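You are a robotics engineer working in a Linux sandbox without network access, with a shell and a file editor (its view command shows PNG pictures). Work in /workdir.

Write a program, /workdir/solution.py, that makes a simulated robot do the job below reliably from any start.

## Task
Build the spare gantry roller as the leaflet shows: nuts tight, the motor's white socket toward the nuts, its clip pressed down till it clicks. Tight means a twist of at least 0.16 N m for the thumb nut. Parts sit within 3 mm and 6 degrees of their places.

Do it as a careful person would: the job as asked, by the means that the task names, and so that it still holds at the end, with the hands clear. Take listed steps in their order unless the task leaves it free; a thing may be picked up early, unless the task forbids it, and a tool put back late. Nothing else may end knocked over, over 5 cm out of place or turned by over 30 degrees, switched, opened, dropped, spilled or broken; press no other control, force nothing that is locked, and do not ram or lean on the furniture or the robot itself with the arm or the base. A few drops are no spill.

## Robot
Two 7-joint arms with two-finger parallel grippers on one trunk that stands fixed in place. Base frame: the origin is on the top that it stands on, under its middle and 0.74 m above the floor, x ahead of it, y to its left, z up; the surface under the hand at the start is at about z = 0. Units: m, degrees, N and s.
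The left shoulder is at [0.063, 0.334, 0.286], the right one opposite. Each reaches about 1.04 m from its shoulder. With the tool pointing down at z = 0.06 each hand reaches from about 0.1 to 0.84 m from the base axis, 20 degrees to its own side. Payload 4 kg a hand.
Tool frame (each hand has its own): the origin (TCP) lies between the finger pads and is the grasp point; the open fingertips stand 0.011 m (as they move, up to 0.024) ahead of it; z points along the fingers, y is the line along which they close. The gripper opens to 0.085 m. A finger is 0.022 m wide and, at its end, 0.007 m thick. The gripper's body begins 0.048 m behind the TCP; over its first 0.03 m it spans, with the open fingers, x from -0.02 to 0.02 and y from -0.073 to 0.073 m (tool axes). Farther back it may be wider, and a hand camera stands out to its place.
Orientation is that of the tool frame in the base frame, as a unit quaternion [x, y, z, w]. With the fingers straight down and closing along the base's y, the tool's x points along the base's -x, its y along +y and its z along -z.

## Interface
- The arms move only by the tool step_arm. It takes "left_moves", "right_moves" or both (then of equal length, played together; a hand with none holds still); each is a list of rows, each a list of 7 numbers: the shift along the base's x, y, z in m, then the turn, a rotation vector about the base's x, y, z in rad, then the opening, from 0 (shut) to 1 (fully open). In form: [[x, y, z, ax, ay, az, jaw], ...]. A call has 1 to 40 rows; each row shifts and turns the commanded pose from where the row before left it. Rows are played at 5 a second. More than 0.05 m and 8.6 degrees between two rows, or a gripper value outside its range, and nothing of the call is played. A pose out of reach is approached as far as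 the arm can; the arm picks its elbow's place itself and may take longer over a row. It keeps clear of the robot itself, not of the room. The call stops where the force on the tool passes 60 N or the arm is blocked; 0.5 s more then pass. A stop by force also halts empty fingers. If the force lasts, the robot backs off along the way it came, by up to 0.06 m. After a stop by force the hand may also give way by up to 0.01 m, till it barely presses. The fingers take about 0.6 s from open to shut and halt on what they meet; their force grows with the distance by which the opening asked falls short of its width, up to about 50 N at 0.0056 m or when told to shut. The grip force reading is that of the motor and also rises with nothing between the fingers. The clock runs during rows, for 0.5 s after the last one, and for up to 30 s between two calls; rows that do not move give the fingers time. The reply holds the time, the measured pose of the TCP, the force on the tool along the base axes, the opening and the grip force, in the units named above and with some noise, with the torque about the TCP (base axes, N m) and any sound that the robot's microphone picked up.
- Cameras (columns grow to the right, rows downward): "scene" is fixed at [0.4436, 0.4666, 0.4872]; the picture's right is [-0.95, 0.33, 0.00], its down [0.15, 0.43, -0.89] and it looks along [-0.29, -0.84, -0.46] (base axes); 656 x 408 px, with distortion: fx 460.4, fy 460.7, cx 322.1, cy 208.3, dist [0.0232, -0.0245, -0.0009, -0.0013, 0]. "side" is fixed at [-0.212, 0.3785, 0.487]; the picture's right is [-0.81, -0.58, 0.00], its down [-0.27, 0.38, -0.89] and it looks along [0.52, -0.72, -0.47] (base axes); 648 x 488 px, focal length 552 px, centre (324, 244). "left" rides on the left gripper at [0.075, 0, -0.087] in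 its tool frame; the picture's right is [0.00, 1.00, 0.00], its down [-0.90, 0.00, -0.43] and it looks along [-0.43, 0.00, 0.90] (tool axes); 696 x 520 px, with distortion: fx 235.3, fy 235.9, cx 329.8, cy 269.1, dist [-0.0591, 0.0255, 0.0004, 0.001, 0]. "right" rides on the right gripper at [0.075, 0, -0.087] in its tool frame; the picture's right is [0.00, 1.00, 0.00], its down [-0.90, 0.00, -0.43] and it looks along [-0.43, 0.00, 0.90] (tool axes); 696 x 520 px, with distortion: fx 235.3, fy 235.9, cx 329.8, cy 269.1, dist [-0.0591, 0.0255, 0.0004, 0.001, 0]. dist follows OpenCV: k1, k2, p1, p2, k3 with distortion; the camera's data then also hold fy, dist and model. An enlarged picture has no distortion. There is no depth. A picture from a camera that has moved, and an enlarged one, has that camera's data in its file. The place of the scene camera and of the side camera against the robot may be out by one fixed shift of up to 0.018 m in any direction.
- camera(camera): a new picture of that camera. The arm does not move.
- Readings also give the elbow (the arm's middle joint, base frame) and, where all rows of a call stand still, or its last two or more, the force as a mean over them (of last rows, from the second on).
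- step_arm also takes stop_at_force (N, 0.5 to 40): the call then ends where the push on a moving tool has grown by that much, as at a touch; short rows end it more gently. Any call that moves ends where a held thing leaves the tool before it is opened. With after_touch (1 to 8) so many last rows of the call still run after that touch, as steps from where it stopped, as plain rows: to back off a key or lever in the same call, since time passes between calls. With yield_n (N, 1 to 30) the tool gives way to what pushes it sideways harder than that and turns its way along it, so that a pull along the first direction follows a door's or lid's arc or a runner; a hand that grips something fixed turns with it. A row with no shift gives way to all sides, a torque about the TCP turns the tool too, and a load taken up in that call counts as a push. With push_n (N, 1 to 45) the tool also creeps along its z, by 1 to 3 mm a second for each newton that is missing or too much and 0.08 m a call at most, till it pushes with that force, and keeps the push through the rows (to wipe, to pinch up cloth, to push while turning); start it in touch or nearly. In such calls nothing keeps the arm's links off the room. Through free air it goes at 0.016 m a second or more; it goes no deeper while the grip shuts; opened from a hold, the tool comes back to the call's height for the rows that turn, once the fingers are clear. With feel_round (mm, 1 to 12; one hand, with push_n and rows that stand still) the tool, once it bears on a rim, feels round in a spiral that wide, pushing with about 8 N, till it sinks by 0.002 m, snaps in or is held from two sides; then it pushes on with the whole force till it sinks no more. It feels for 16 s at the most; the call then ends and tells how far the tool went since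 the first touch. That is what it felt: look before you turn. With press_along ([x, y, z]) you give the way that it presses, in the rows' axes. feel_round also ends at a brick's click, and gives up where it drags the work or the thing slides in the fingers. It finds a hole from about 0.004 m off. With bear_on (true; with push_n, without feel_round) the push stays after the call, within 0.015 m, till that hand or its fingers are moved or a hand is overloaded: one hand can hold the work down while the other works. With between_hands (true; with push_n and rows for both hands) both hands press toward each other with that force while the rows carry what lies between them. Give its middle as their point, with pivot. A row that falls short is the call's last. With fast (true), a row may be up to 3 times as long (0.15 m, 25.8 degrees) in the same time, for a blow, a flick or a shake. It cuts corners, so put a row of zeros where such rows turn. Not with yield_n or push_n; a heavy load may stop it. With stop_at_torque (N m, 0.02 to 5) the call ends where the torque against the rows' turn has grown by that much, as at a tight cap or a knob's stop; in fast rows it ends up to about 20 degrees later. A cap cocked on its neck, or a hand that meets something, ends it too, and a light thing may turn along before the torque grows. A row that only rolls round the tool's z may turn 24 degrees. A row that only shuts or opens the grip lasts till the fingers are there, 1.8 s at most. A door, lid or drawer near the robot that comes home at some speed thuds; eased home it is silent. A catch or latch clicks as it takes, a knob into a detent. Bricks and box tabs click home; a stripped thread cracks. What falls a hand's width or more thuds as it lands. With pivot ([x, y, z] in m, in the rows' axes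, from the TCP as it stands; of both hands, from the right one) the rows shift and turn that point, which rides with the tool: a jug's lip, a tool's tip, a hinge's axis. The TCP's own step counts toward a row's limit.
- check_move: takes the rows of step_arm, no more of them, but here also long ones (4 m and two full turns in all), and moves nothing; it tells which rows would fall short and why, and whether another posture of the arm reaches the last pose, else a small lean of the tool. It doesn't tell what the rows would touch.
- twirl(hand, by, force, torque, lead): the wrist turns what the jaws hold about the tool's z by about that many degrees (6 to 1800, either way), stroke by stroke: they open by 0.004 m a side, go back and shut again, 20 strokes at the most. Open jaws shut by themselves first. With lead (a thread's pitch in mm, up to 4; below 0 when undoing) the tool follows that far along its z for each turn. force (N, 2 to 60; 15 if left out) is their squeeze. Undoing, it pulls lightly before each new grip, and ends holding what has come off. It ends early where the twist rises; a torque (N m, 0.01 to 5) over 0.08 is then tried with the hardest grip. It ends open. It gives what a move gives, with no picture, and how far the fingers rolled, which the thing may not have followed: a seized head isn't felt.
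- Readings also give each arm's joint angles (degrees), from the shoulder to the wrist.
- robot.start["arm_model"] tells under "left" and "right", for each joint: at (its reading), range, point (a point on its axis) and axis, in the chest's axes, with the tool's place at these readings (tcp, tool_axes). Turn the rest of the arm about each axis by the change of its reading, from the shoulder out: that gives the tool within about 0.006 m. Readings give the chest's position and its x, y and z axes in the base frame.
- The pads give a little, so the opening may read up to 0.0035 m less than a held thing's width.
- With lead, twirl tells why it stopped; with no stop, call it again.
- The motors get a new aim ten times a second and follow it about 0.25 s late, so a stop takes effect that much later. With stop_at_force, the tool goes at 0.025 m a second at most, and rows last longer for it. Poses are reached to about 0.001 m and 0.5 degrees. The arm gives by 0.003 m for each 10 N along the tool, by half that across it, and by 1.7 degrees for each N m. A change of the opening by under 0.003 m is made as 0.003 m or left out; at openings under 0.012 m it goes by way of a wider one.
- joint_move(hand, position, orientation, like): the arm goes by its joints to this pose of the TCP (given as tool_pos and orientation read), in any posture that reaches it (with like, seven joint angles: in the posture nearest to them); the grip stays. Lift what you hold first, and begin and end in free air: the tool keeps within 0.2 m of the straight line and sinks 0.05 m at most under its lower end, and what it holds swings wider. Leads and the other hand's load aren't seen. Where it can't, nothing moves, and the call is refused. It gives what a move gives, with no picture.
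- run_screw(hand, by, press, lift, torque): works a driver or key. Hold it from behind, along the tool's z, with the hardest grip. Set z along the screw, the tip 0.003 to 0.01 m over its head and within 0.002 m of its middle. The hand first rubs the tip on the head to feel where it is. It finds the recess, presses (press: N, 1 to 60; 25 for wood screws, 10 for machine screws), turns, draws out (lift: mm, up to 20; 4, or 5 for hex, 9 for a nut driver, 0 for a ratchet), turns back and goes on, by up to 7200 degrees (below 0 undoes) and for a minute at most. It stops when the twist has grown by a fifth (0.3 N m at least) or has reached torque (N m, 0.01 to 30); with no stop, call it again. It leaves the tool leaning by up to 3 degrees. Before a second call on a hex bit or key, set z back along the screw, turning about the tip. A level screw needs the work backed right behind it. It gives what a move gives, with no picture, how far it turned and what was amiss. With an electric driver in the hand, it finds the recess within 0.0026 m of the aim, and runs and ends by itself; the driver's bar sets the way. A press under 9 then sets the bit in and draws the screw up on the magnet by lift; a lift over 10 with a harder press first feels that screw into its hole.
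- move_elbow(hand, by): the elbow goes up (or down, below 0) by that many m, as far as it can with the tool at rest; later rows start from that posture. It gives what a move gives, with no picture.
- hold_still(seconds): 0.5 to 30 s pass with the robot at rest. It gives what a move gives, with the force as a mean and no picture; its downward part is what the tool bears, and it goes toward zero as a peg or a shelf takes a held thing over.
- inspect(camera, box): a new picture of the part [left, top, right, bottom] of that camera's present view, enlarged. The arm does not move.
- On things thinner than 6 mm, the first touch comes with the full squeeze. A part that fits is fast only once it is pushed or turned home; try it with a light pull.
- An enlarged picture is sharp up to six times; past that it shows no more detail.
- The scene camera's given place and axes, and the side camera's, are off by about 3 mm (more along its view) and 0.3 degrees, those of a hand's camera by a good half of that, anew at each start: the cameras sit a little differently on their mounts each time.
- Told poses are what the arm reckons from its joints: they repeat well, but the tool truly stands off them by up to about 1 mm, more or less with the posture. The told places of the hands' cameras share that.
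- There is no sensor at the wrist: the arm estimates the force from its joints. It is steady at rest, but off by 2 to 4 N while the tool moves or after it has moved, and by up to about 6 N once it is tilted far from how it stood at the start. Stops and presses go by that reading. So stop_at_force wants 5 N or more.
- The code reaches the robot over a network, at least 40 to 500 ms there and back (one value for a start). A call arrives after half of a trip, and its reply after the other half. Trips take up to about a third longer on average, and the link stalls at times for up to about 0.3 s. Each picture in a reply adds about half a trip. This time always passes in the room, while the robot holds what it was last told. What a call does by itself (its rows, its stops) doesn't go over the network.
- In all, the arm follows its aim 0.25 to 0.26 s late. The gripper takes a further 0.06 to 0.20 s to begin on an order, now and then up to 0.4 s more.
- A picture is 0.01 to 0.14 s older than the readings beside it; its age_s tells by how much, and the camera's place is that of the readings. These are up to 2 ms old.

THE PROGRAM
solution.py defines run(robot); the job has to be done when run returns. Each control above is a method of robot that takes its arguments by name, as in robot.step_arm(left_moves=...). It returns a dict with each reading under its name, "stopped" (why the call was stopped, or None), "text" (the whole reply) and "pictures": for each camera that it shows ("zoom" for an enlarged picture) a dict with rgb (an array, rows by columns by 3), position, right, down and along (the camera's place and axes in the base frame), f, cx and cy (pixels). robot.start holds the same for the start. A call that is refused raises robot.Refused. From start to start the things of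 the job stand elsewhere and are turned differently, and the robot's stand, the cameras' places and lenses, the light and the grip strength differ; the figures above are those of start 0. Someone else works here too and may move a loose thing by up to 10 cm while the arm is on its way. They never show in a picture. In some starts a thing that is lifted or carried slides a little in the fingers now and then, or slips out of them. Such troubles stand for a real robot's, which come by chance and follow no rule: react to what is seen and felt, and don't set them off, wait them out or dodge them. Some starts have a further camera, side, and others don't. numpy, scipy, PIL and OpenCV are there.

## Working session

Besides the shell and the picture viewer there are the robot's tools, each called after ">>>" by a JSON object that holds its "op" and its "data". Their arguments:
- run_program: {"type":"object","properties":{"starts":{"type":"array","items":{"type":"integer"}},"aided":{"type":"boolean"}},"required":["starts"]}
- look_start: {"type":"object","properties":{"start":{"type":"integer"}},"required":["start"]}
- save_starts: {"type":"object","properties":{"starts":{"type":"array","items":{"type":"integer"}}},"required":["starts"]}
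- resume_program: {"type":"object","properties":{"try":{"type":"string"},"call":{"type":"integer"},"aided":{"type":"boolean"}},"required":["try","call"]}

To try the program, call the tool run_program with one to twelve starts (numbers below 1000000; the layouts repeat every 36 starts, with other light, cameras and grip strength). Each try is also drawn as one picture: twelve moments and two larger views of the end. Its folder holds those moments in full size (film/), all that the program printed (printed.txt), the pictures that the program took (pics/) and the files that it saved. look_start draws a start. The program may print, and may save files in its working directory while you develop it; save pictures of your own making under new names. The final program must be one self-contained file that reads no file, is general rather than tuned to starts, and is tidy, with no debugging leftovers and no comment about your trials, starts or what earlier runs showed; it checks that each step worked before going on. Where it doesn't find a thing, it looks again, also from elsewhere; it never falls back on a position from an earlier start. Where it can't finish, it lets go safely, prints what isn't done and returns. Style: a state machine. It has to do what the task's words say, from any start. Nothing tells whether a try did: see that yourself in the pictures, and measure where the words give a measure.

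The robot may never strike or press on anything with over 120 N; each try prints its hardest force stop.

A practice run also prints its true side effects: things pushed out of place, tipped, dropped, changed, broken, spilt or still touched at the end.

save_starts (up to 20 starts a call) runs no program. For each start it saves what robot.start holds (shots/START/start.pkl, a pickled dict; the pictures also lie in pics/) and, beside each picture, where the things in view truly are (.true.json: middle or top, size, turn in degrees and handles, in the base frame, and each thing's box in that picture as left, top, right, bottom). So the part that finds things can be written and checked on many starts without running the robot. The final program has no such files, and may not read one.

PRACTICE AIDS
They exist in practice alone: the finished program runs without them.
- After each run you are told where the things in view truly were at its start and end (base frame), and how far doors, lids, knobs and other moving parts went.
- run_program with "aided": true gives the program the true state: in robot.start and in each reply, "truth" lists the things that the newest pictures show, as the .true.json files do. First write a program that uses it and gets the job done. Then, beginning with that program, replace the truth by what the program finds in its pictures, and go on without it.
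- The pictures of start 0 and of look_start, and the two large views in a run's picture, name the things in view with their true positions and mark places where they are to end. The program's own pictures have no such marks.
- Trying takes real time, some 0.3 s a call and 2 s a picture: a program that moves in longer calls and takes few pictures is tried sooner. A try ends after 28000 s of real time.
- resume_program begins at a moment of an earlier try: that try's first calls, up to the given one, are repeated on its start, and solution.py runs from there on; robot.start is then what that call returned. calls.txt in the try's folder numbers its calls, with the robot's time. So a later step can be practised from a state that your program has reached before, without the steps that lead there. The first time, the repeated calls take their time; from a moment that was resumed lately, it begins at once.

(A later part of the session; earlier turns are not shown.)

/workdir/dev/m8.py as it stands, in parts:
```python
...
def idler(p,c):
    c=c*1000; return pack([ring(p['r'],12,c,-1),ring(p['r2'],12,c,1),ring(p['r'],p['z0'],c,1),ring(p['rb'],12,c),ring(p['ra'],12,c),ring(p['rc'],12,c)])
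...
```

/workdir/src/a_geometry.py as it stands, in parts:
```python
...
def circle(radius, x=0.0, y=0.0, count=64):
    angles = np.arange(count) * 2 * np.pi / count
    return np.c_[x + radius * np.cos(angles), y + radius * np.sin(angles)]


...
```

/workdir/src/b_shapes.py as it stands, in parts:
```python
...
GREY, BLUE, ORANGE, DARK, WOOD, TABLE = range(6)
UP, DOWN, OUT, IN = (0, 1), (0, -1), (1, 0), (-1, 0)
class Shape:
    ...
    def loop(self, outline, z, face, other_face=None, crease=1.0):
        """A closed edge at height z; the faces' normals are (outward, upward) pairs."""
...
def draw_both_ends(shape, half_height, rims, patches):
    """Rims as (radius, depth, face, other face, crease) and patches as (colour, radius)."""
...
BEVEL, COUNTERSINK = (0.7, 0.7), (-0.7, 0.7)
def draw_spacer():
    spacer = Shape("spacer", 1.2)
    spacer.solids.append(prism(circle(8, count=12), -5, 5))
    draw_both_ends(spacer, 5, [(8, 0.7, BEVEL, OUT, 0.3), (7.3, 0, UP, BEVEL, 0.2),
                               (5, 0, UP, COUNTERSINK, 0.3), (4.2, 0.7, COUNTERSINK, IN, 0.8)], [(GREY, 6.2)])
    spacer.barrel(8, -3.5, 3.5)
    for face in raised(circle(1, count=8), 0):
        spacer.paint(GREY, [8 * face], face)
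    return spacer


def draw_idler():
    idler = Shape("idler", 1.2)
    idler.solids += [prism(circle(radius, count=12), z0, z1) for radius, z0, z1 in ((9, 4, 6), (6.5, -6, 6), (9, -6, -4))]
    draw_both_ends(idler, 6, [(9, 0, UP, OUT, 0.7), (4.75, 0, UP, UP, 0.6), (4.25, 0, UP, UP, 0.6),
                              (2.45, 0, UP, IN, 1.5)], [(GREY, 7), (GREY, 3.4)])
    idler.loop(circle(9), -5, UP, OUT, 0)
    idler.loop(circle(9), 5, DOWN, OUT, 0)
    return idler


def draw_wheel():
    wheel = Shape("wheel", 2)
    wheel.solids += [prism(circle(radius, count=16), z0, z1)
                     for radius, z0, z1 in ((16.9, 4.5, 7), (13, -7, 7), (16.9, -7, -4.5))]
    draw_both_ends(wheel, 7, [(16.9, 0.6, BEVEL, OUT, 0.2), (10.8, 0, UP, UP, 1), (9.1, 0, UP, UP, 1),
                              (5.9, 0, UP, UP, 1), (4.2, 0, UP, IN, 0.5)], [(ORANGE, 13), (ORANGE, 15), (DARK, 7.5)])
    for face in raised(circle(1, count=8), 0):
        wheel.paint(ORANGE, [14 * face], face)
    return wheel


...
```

View /workdir/view/a.png

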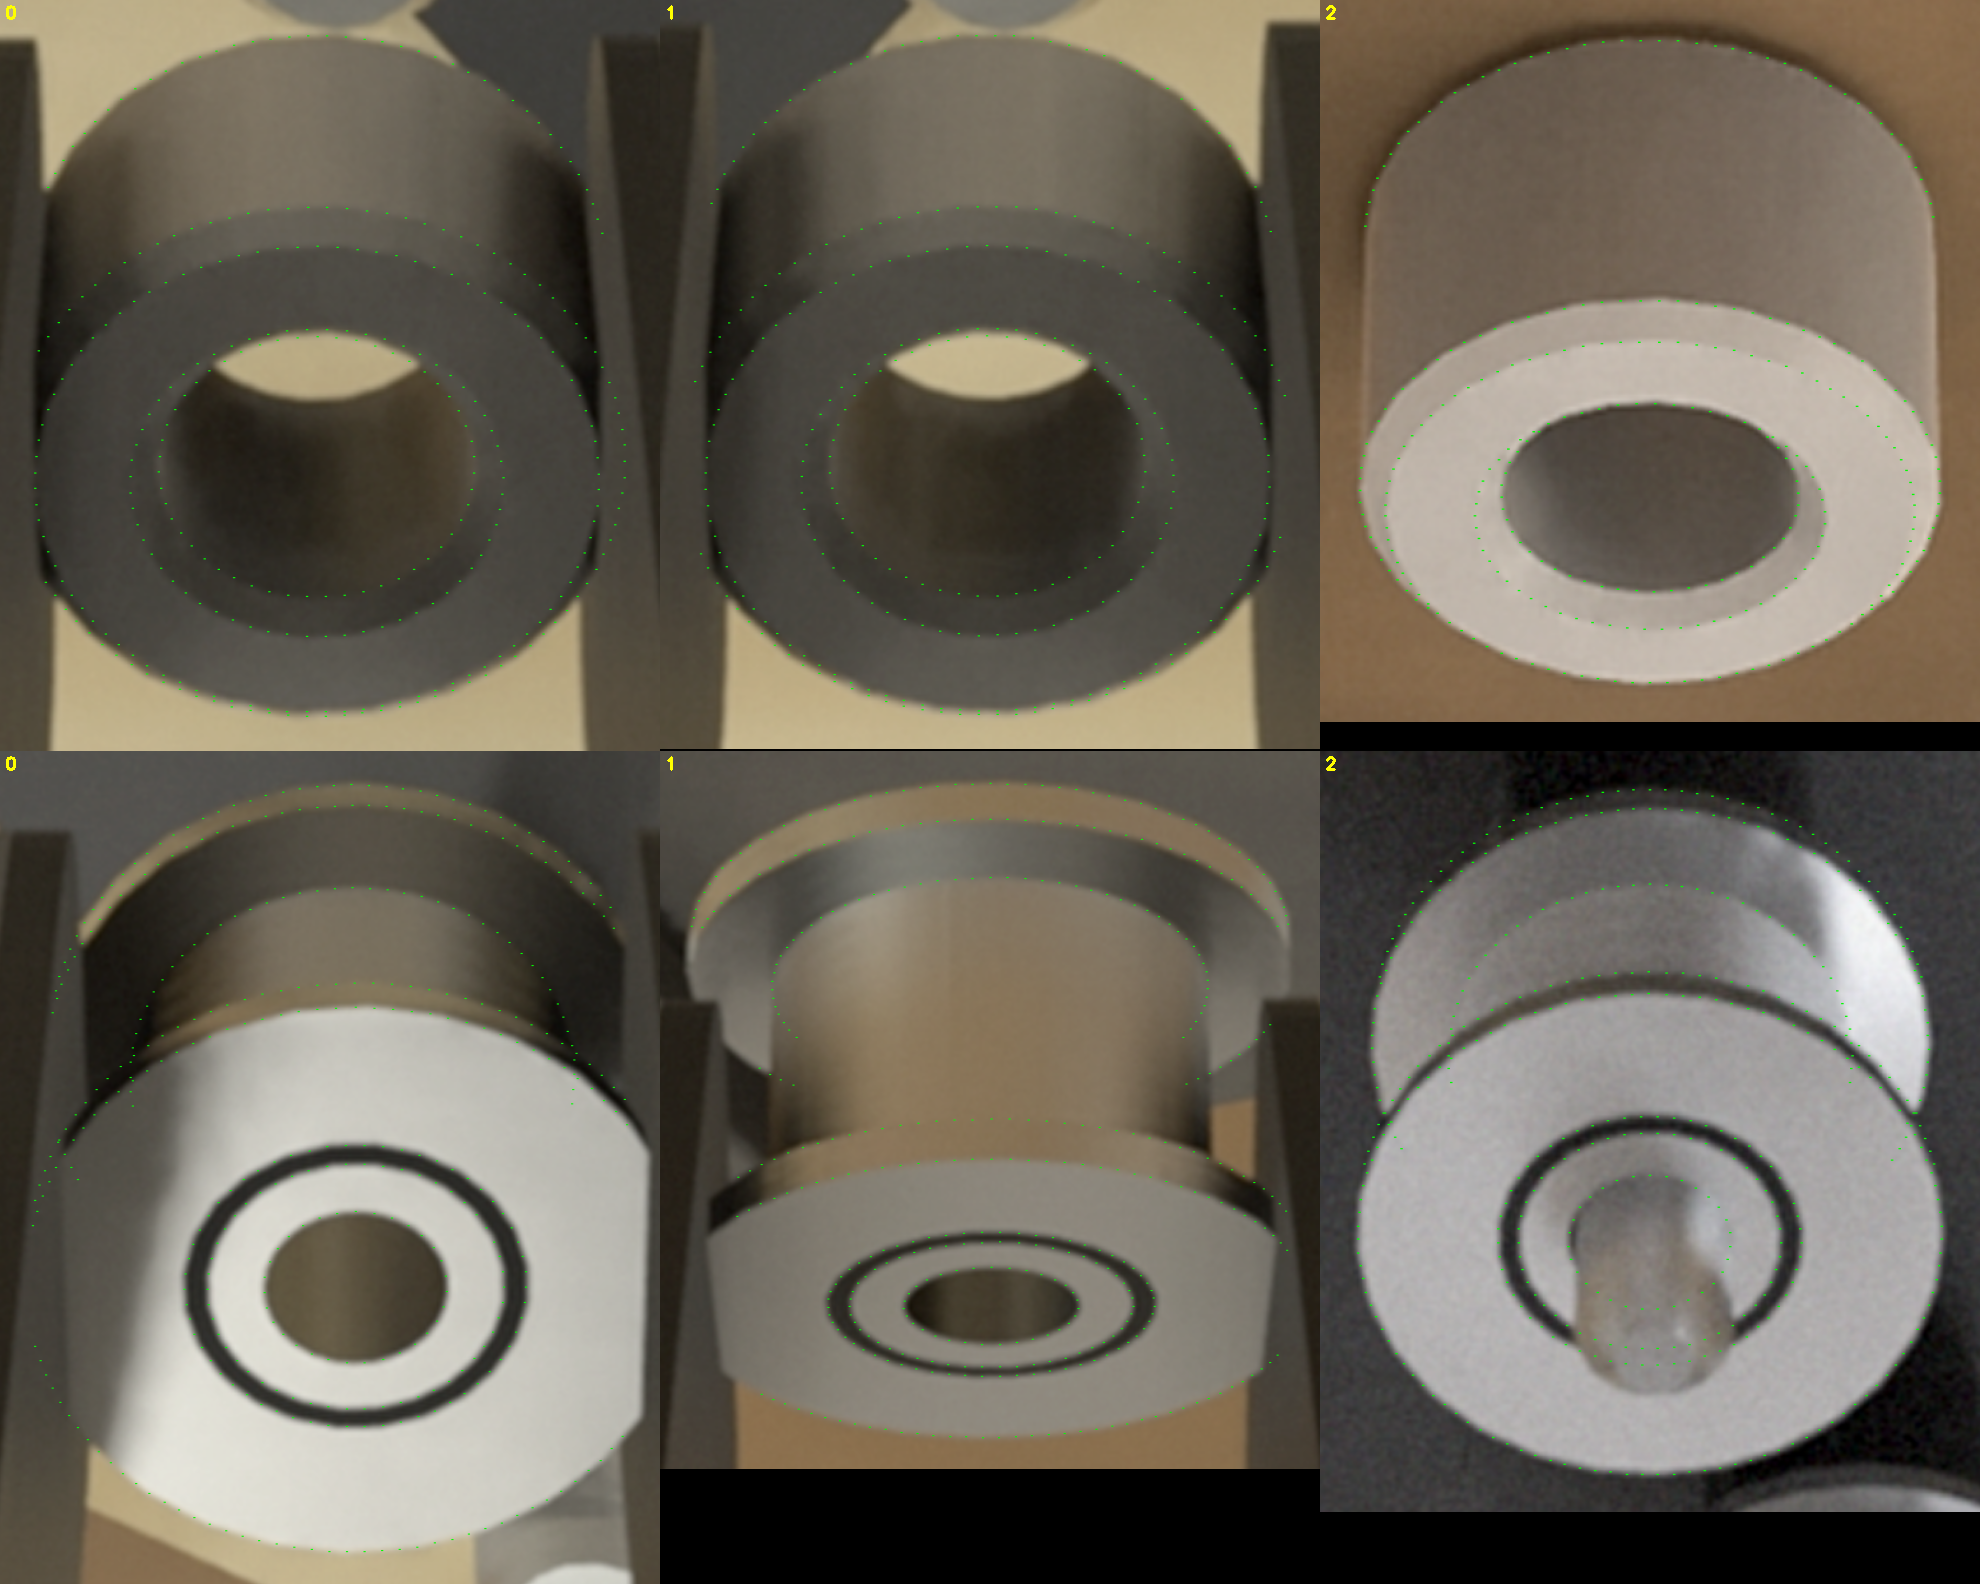

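```bash
cd /workdir && python - <<'X'
p='src/b_shapes.py'; s=open(p).read()
s=s.replace('''    draw_both_ends(spacer, 5, [(8, 0.7, BEVEL, OUT, 0.3), (7.3, 0, UP, BEVEL, 0.2),
                               (5, 0, UP, COUNTERSINK, 0.3), (4.2, 0.7, COUNTERSINK, IN, 0.8)], [(GREY, 6.2)])''','''    draw_both_ends(spacer, 5, [(8.01, 0.73, BEVEL, OUT, 0.4), (7.3, 0, UP, BEVEL, 0.3),
                               (4.83, 0, UP, COUNTERSINK, 0.4), (4.1, 0.73, COUNTERSINK, IN, 0.8)], [(GREY, 6.2)])''')
s=s.replace('''    draw_both_ends(idler, 6, [(9, 0, UP, OUT, 0.7), (4.75, 0, UP, UP, 0.6), (4.25, 0, UP, UP, 0.6),
                              (2.45, 0, UP, IN, 1.5)], [(GREY, 7), (GREY, 3.4)])
    idler.loop(circle(9), -5, UP, OUT, 0)
    idler.loop(circle(9), 5, DOWN, OUT, 0)
''','''    draw_both_ends(idler, 6, [(9.02, 0, UP, OUT, 0.7), (9.02, 1.2, DOWN, OUT, 0.4), (4.68, 0, UP, UP, 0.6),
                              (4.07, 0, UP, UP, 0.6), (2.5, 0, UP, IN, 1.5)], [(GREY, 7), (GREY, 3.4)])
''')
s=s.replace('''    draw_both_ends(wheel, 7, [(16.9, 0.6, BEVEL, OUT, 0.2), (10.8, 0, UP, UP, 1), (9.1, 0, UP, UP, 1),
                              (5.9, 0, UP, UP, 1), (4.2, 0, UP, IN, 0.5)], [(ORANGE, 13), (ORANGE, 15), (DARK, 7.5)])''','''    draw_both_ends(wheel, 7, [(17, 0.81, BEVEL, OUT, 0.3), (16.35, 0, UP, BEVEL, 0.2), (10.5, 0, UP, UP, 1),
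                              (9.25, 0.64, UP, UP, 1), (5.97, 0.47, UP, UP, 0.7)], [(ORANGE, 13), (ORANGE, 15), (DARK, 7.5)])''')
s=s.replace('16.9','17')
open(p,'w').write(s)
for p in ('src/f_bench.py','src/g_grips.py'):
    s=open(p).read().replace('16.9','17').replace('33.8','34'); open(p,'w').write(s)
X
python dev/replay.py 013 148 162 191 
```

```text
Traceback (most recent call last):
  File "/workdir/dev/replay.py", line 25, in <module>
    r=Run(sys.argv[1]); ns=[int(a) for a in sys.argv[2:]] or sorted(r.files); r.show(ns,cols=min(len(ns),3 if len(ns)<10 else 5),w=660 if len(ns)<10 else 396)
                                                                              ~~~~~~^^^^^^^^^^^^^^^^^^^^^^^^^^^^^^^^^^^^^^^^^^^^^^^^^^^^^^^^^^^^^^^^^^^^^^^^^^
  File "/workdir/dev/replay.py", line 22, in show
    f=s.last_fit(n); ims.append(over(s.view(n),[(SH[f[1]],f[3])] if f else []))
                                     ~~~~~~^^^
  File "/workdir/dev/replay.py", line 10, in view
    m=s.d['views'][n]; f=s.files[n]; p=json.load(open(f[:-4]+'.json')); p['rgb']=cv2.imread(f)[...,::-1].copy()
      ~~~~~~~~~~~~^^^
KeyError: 148
```

View /workdir/view/a.png

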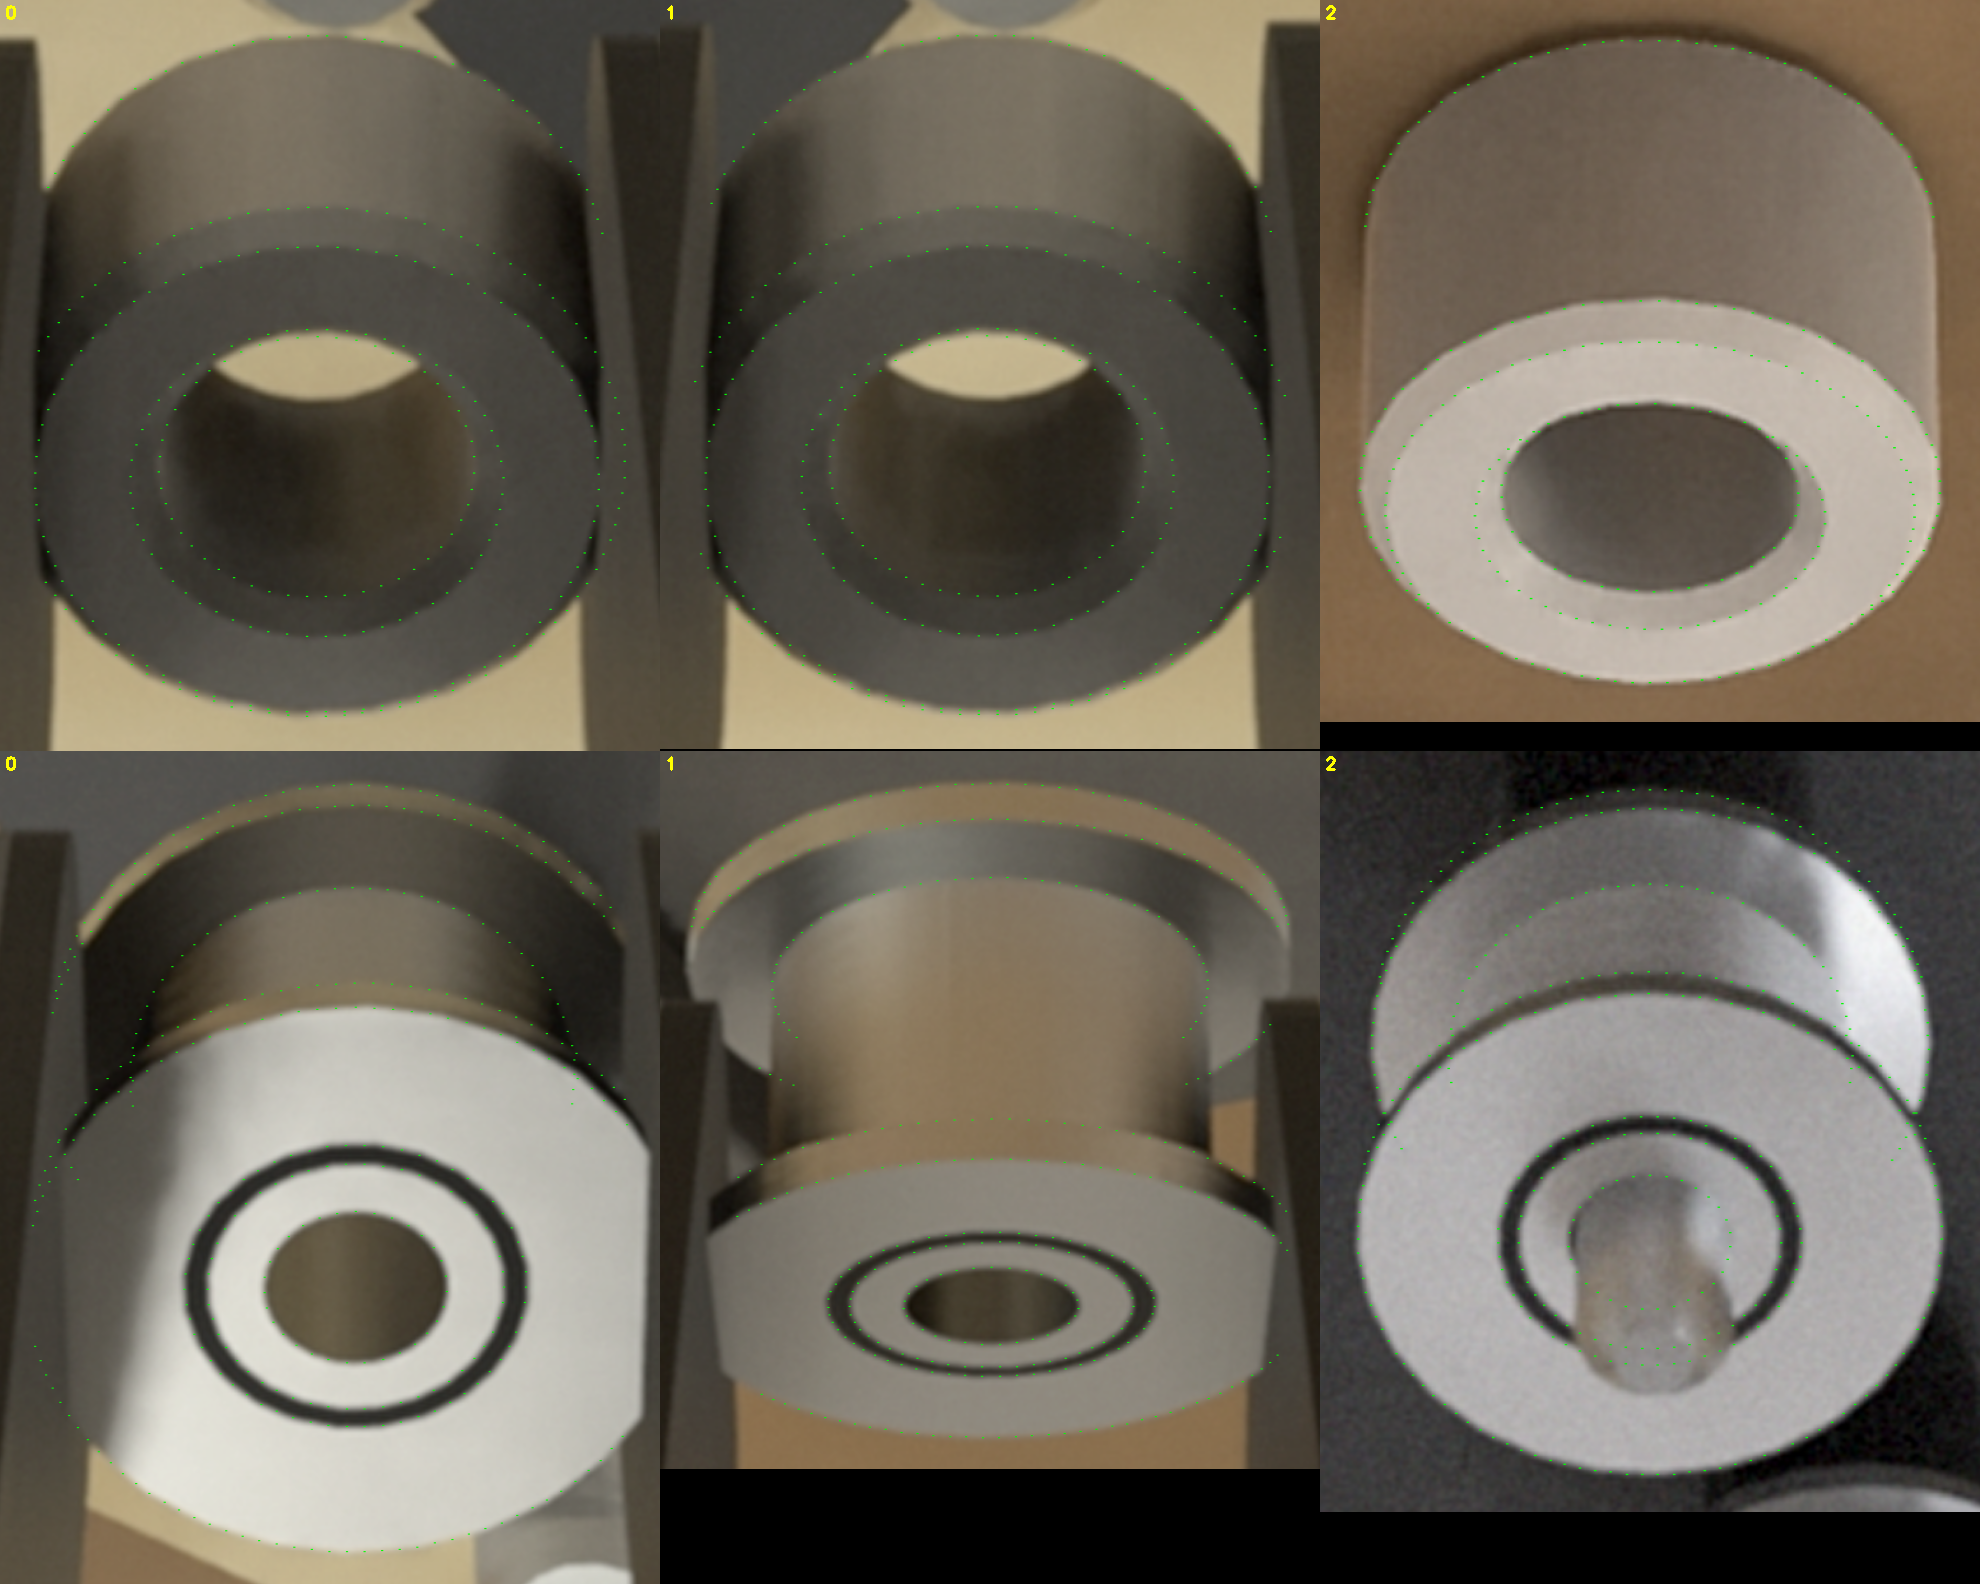

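```bash
cd /workdir && ls && wc -l src/*.py && cat build.sh resume.sh
```

```text
__pycache__
build.sh
dev
pics
resume.sh
runs
shots
solution.py
src
start0
view
  158 src/a_geometry.py
  272 src/b_shapes.py
  242 src/c_vision.py
  266 src/d_arms.py
  221 src/e_planning.py
  191 src/f_bench.py
  198 src/g_grips.py
  165 src/h_lookout.py
  315 src/i_job.py
 2028 total
#!/bin/bash
cd /workdir
if [ "$1" = final ]; then cat src/[a-z]_*.py > solution.py; else cat src/[a-z]_*.py dev/hooks.py $1 > solution.py; fi
python -m py_compile solution.py && wc -l solution.py
#!/bin/bash
# ./resume.sh RUN CALL [extra.py]: builds a solution that goes on from that checkpoint
cd /workdir
f=$(ls runs/$1*/cp_$2_*.z | head -1); echo $f
python - "$f" > dev/_resume.py <<'X'
import sys, base64
print("\n_BLOB = %r" % base64.b64encode(open(sys.argv[1],'rb').read()))
print("""
def _run(robot):
    import base64
    job, state = _load(base64.b64decode(_BLOB), robot)
    _go(job, state)
def _go(job, state):
    if hasattr(job, 'work'): return job.work(getattr(job, state))
    state = getattr(job, state)
    while state: state = state()
""")
X
cat $3 /dev/null >> dev/_resume.py
./build.sh dev/_resume.py
```

```bash
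cd /workdir && cat src/i_job.py
```

```text
# ---------------------------------------------------------------- the job

PATIENCE = 12       # setbacks with one part before the job is given up
NUT_TWIST = 0.25    # N m; tight is 0.16


class Job:
    """The state machine. Each state is a method that returns the next one."""

    def __init__(self, robot):
        self.link = Link(robot)
        self.hands = [Hand(name, self.link) for name in HANDS]
        self.room = Room()
        self.planner = Planner(self.room, self.hands)
        self.lookout = Lookout(self.planner)
        self.todo = [(shape, seat) for shape, places in STEPS for seat in places]
        self.surveyed, self.setbacks = False, 0
        self.plan = None
        self.in_hand = None     # the held part's pose in the tool's frame
        self.goal = None        # the pose in which it is to be let go
        self.upward = None      # the way that it is lowered there, backward
        self.last_seen = None   # where a part was before it went missing

    def work(self, state):
        while state:
            try:
                state = state()
            except Trouble as trouble:
                print(f"{state.__name__}: {trouble}")
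                self.setbacks += 1
                state = self.recover if self.setbacks <= PATIENCE else self.give_up

    # -- what the states need to know

    @property
    def hand(self):
        return self.planner.working

    @property
    def seat(self):
        return self.room.jig @ self.todo[0][1]

    def wanted(self, shape):
        return sum(each is shape for each, _ in self.todo)

    def loose(self, shape):
        parts = [part for part in self.room.parts if part.shape is shape and not part.seated]
        return sorted(parts, key=lambda part: -part.score)[:self.wanted(shape)]

    def missing(self):
        return [shape for shape in STOCK if len(self.loose(shape)) < self.wanted(shape)]

    def holding(self):
        hand = self.hand
        return (self.in_hand is not None and hand.gap > hand.jaw * FULL_GAP + 0.5 * MM
                and abs(hand.gap - self.plan.grip.width) < 4 * MM)

    def lose(self, part):
        self.room.parts = [other for other in self.room.parts if other is not part]
        self.last_seen = part.pose[:3, 3]

    def entry(self):
        """How far over its goal the held part first has to fit."""
        shape = self.plan.part.shape
        if not self.plan.to_seat:
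            return 0.005
        if shape in (MOTOR, CLIP):
            return 0.0092 if shape is MOTOR else 0.048
        return (PIN_TIP if shape is IDLER else BOLT_TIP) * MM - lowest_point(shape, self.goal)

    def withdraw(self, reach, rise=0.0):
        """Takes the hand straight back as far as the reach's hover, or higher."""
        hand, way = self.hand, reach.hover[:3, 3] - reach.tool[:3, 3]
        share = (reach.hover[2, 3] - hand.order[2, 3]) / way[2]
        if share > 0:
            hover = shift(*share * way) @ hand.order
            hand.move((shift(*0.08 * share * way) @ hand.order, 0.003), (hover, 0.02), (shift(z=rise) @ hover, 0.025))

    # -- finding

    def orient(self):
        """Finds the jig, the leaflet and the walls before an arm comes down."""
        room = self.room
        near = [hand.first_view for hand in self.hands]
        fixed = [View(picture) for name, picture in self.link.robot.start["pictures"].items() if name not in HANDS]
        room.jig = find_jig(near + fixed)
        for step in ((-0.06, 0.1, 0.05), (0, -0.2, 0), (-0.08, 0.1, 0.05)):
            if room.jig is None:
                for hand in self.hands[::1 if step[1] > 0 else -1]:
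                    hand.move((shift(*step) @ hand.order, 0.025))
                near = [hand.picture() for hand in self.hands]
                room.jig = find_jig(near)
        if room.jig is None:
            return self.give_up
        for view, hand in zip(near, self.hands):
            learn_bench(view, room.jig)
            hand.first_view.bench = view.bench
        room.furniture = [find_leaflet(near, room.jig), NEXT_WORKPLACE.moved(room.jig)]
        for view in near:
            view.blockers += room.furniture
        room.walls = find_walls(near, room.jig)
        return self.survey

    def survey(self):
        """Lists the parts on the bench and maps what else stands there."""
        cells = self.lookout.bench_cells(0.03)
        weights = np.exp(-((carry(inverse(self.room.jig), cells)[:, :2] / (0.4, 0.6)) ** 2).sum(1))
        for station in range(7):
            if station < 3 or self.missing():
                self.lookout.look_around(cells, weights, STOCK, fallen=station > 4)
        self.room.clutter = map_clutter(self.lookout.overviews, self.room)
        self.surveyed = True
        return self.choose

    def seek(self):
        """Looks for a missing part: first around where it was, then farther and farther off."""
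        cells = self.lookout.bench_cells(0.02)
        middle = self.room.jig[:3, 3] if self.last_seen is None else self.last_seen
        spread = norm((cells - middle)[:, :2])
        weights = np.exp(-(spread / 0.12) ** 2) + 0.02 * np.exp(-spread / 0.3)
        shapes = [shape for shape in STOCK if self.wanted(shape)]
        self.last_seen = None
        for station in range(7):
            self.lookout.look_around(cells, weights, shapes, 0.25 if station < 2 else 0.33, fallen=True)
            if self.todo[0][0] not in self.missing():
                return self.choose
        raise Trouble(f"a {self.todo[0][0].name} is not to be seen")

    # -- fetching

    def choose(self):
        if not self.todo:
            return self.finish
        self.plan = None
        parts = self.loose(self.todo[0][0])
        if not parts or self.last_seen is not None:
            return self.seek
        parts.sort(key=lambda part: norm(part.pose[:3, 3] - self.hand.pose[:3, 3]) + len(part.tried))
        tactics = Tactics(self.planner, {hand: self.planner.change_cost(hand) for hand in self.hands})
        self.plan = tactics.choose(parts, self.seat)
        if self.plan is None:
            self.lose(parts[0])
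            raise Trouble(f"no way to take a {parts[0].shape.name}")
        return self.approach

    def approach(self):
        plan, part = self.plan, self.plan.part
        self.lookout.take_up(plan.hand, plan.grip.opening)
        part.tried.append(plan.pick.tool)
        self.planner.travel(plan.hand, plan.pick, later=[plan.place.joints])
        found = self.lookout.locate(plan.hand, part)
        if found.score < 0.42:
            self.lose(part)
            raise Trouble(f"the {part.shape.name} is not where it was")
        change, correction = step_between(part.pose, found.pose), found.pose @ inverse(part.pose)
        part.pose = found.pose
        if (abs(change) > leeway(6, 6, 6, 8)).any():
            part.tried.pop()
            self.setbacks += 0.5
            return self.choose if self.setbacks <= PATIENCE else self.give_up
        plan.pick.tool, plan.pick.hover = correction @ plan.pick.tool, correction @ plan.pick.hover
        return self.pick

    def pick(self):
        plan, hand = self.plan, self.hand
        tool, hover = plan.pick.tool, plan.pick.hover
        try:
            if hand.feel((shift(*0.7 * (hover - tool)[:3, 3]) @ tool, 0.005), (tool, 0.005), force=8):
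                raise Trouble("the fingers met something")
            self.in_hand = inverse(plan.grip.pose)
            hand.set_gap(plan.grip.width - 0.004 if plan.part.shape is CLIP else 0)
            if not self.holding():
                self.in_hand = None
                hand.set_gap(plan.grip.opening)
                self.lose(plan.part)
                raise Trouble(f"the fingers did not get the {plan.part.shape.name}")
        finally:
            self.withdraw(plan.pick, 0.015)
        return self.bring

    def bring(self):
        plan = self.plan
        plan.part.tried.append(plan.place.tool)
        self.planner.travel(self.hand, plan.place, plan.part, self.in_hand)
        return self.aim

    # -- seating

    def aim(self):
        """Measures the part in the fingers and its seat with one camera from one place."""
        plan, hand, shape = self.plan, self.hand, self.plan.part.shape
        held = self.lookout.in_fingers(hand, shape, self.in_hand)
        if held.support > 0.35:
            self.in_hand = held.pose
        self.goal, self.upward = plan.place.tool @ inverse(plan.grip.pose), np.array([0, 0, 1.0])
        if plan.to_seat:
            jig = self.lookout.jig_from(hand, shape.placed(hand.pose @ self.in_hand))
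            self.goal, self.upward = jig @ inverse(self.room.jig) @ self.goal, jig[:3, 2]
        return self.insert

    def insert(self):
        plan, hand, shape = self.plan, self.hand, self.plan.part.shape
        tool, entry = self.goal @ inverse(self.in_hand), self.entry()
        height = hand.order[2, 3] - tool[2, 3]
        legs = [(max(height - 0.004, entry + 0.008), 5), (entry + 0.002, 5), (entry - 0.003, 2)]
        legs += [(0.003, 5)] * bool(entry > 0.008) + [(-0.001, 2)]
        hand.feel(*((shift(*rise * self.upward) @ tool, pace * MM) for rise, pace in legs))
        if shape is NUT and plan.to_seat:
            return self.tighten
        allowed = {PLATE: 0.0025, MOTOR: 0.0025, CLIP: 0.012}.get(shape, max(entry - 0.006, 0.0025))
        if plan.to_seat and hand.pose[2, 3] - tool[2, 3] > allowed:
            hand.play(hand.still(3), push_n=8, feel_round=3, press_along=[0, 0, -1])
        if hand.pose[2, 3] - tool[2, 3] > (allowed if plan.to_seat else 0.006):
            raise Trouble(f"the {shape.name} does not go down")
        return self.release

    def tighten(self):
        hand = self.hand
        for _ in range(4):
            reply = self.link.call("twirl", hand=hand.name, by=720, lead=1.25, torque=NUT_TWIST, force=15)
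            hand.order, hand.jaw = hand.pose, hand.gap / FULL_GAP
            self.lookout.close_look(hand, NUT, self.goal, 0.01)
            if reply["stopped"]:
                break
        return self.release

    def release(self):
        plan, hand = self.plan, self.hand
        self.in_hand, plan.part.pose = None, self.goal
        hand.set_gap(plan.grip.opening)
        self.withdraw(plan.place, 0.02)
        if not plan.to_seat:
            plan.part.tried.clear()
            self.setbacks += 1
            return self.choose if self.setbacks <= PATIENCE else self.give_up
        return self.press if plan.part.shape is CLIP else self.verify

    def press(self):
        """Presses the clip home with the shut fingertips."""
        plan, hand = self.plan, self.hand
        self.lookout.close_look(hand, CLIP, self.goal, 0.01)
        hand.set_gap(0)
        top = shift(*self.goal[:3, 3]) @ shift(z=0.0522 + fingertip(0))
        tools = [top @ turn("z", yaw) @ POINT_DOWN for yaw in range(0, 360, 30)]
        reaches = [self.planner.reach(hand, self.room.gauge(), tool, shift(z=0.035) @ tool) for tool in tools]
        reach = min(filter(None, reaches), key=lambda each: each.cost + travel_time(hand.joints, each.joints))
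        self.planner.travel(hand, reach)
        hand.feel((reach.tool, 0.003))
        for force in (15, 25, 35, 45):
            reply = hand.play(hand.still(8), push_n=force)
            if "click" in reply["text"]:
                break
        self.withdraw(reach, 0.02)
        hand.set_gap(FULL_GAP)
        return self.verify

    def verify(self):
        part = self.plan.part
        if not self.lookout.on_seat(self.hand, part, self.seat):
            self.lose(part)
            raise Trouble(f"the {part.shape.name} is not on its seat")
        part.pose, part.seated = self.seat, True
        self.todo.pop(0)
        self.setbacks = 0
        return self.choose

    # -- setbacks and endings

    def recover(self):
        """Gets the hand clear, and goes on from what it still holds."""
        plan, hand = self.plan, self.hand
        if not self.surveyed:
            return self.orient if self.room.jig is None else self.survey
        if self.in_hand is None:
            return self.choose
        at_seat = plan.to_seat and norm((hand.pose @ self.in_hand - self.seat)[:2, 3]) < 0.01
        if not self.holding():
            plan.part.pose, self.in_hand = hand.pose @ self.in_hand, None
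            self.withdraw(plan.place if at_seat else plan.pick, 0.02)
            hand.set_gap(plan.grip.opening)
            if at_seat:
                return self.verify
            self.lose(plan.part)
            return self.seek
        if norm((hand.pose - plan.place.tool)[:2, 3]) < 0.03:
            self.withdraw(plan.place)
        tactics = Tactics(self.planner, {hand: 0})
        onward = tactics.transfer(plan.part, None, self.seat, [plan.grip], True) if plan.to_seat else None
        if onward is None or self.setbacks % 4 > 2:
            onward = tactics.detour(plan.part, None, self.seat, [plan.grip]) or onward
        self.plan = onward or plan
        return self.bring

    def finish(self):
        with contextlib.suppress(Trouble):
            self.hand.move((shift(z=0.05) @ self.hand.order, 0.02))
        print("The gantry roller is built.")

    def give_up(self):
        """Lowers whatever is held until it rests, lets go, and tells what is left to do."""
        hand = self.hand
        with contextlib.suppress(Trouble):
            if self.holding():
                start = hand.order
                hand.feel((shift(z=-lowest_point(self.plan.part.shape, start @ self.in_hand)) @ start, 0.005))
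                hand.set_gap(self.plan.grip.opening)
                hand.move((start, 0.02))
        print("Not done:", ", ".join(shape.name for shape, _ in self.todo))


def run(robot):
    job = Job(robot)
    job.work(job.orient)
```

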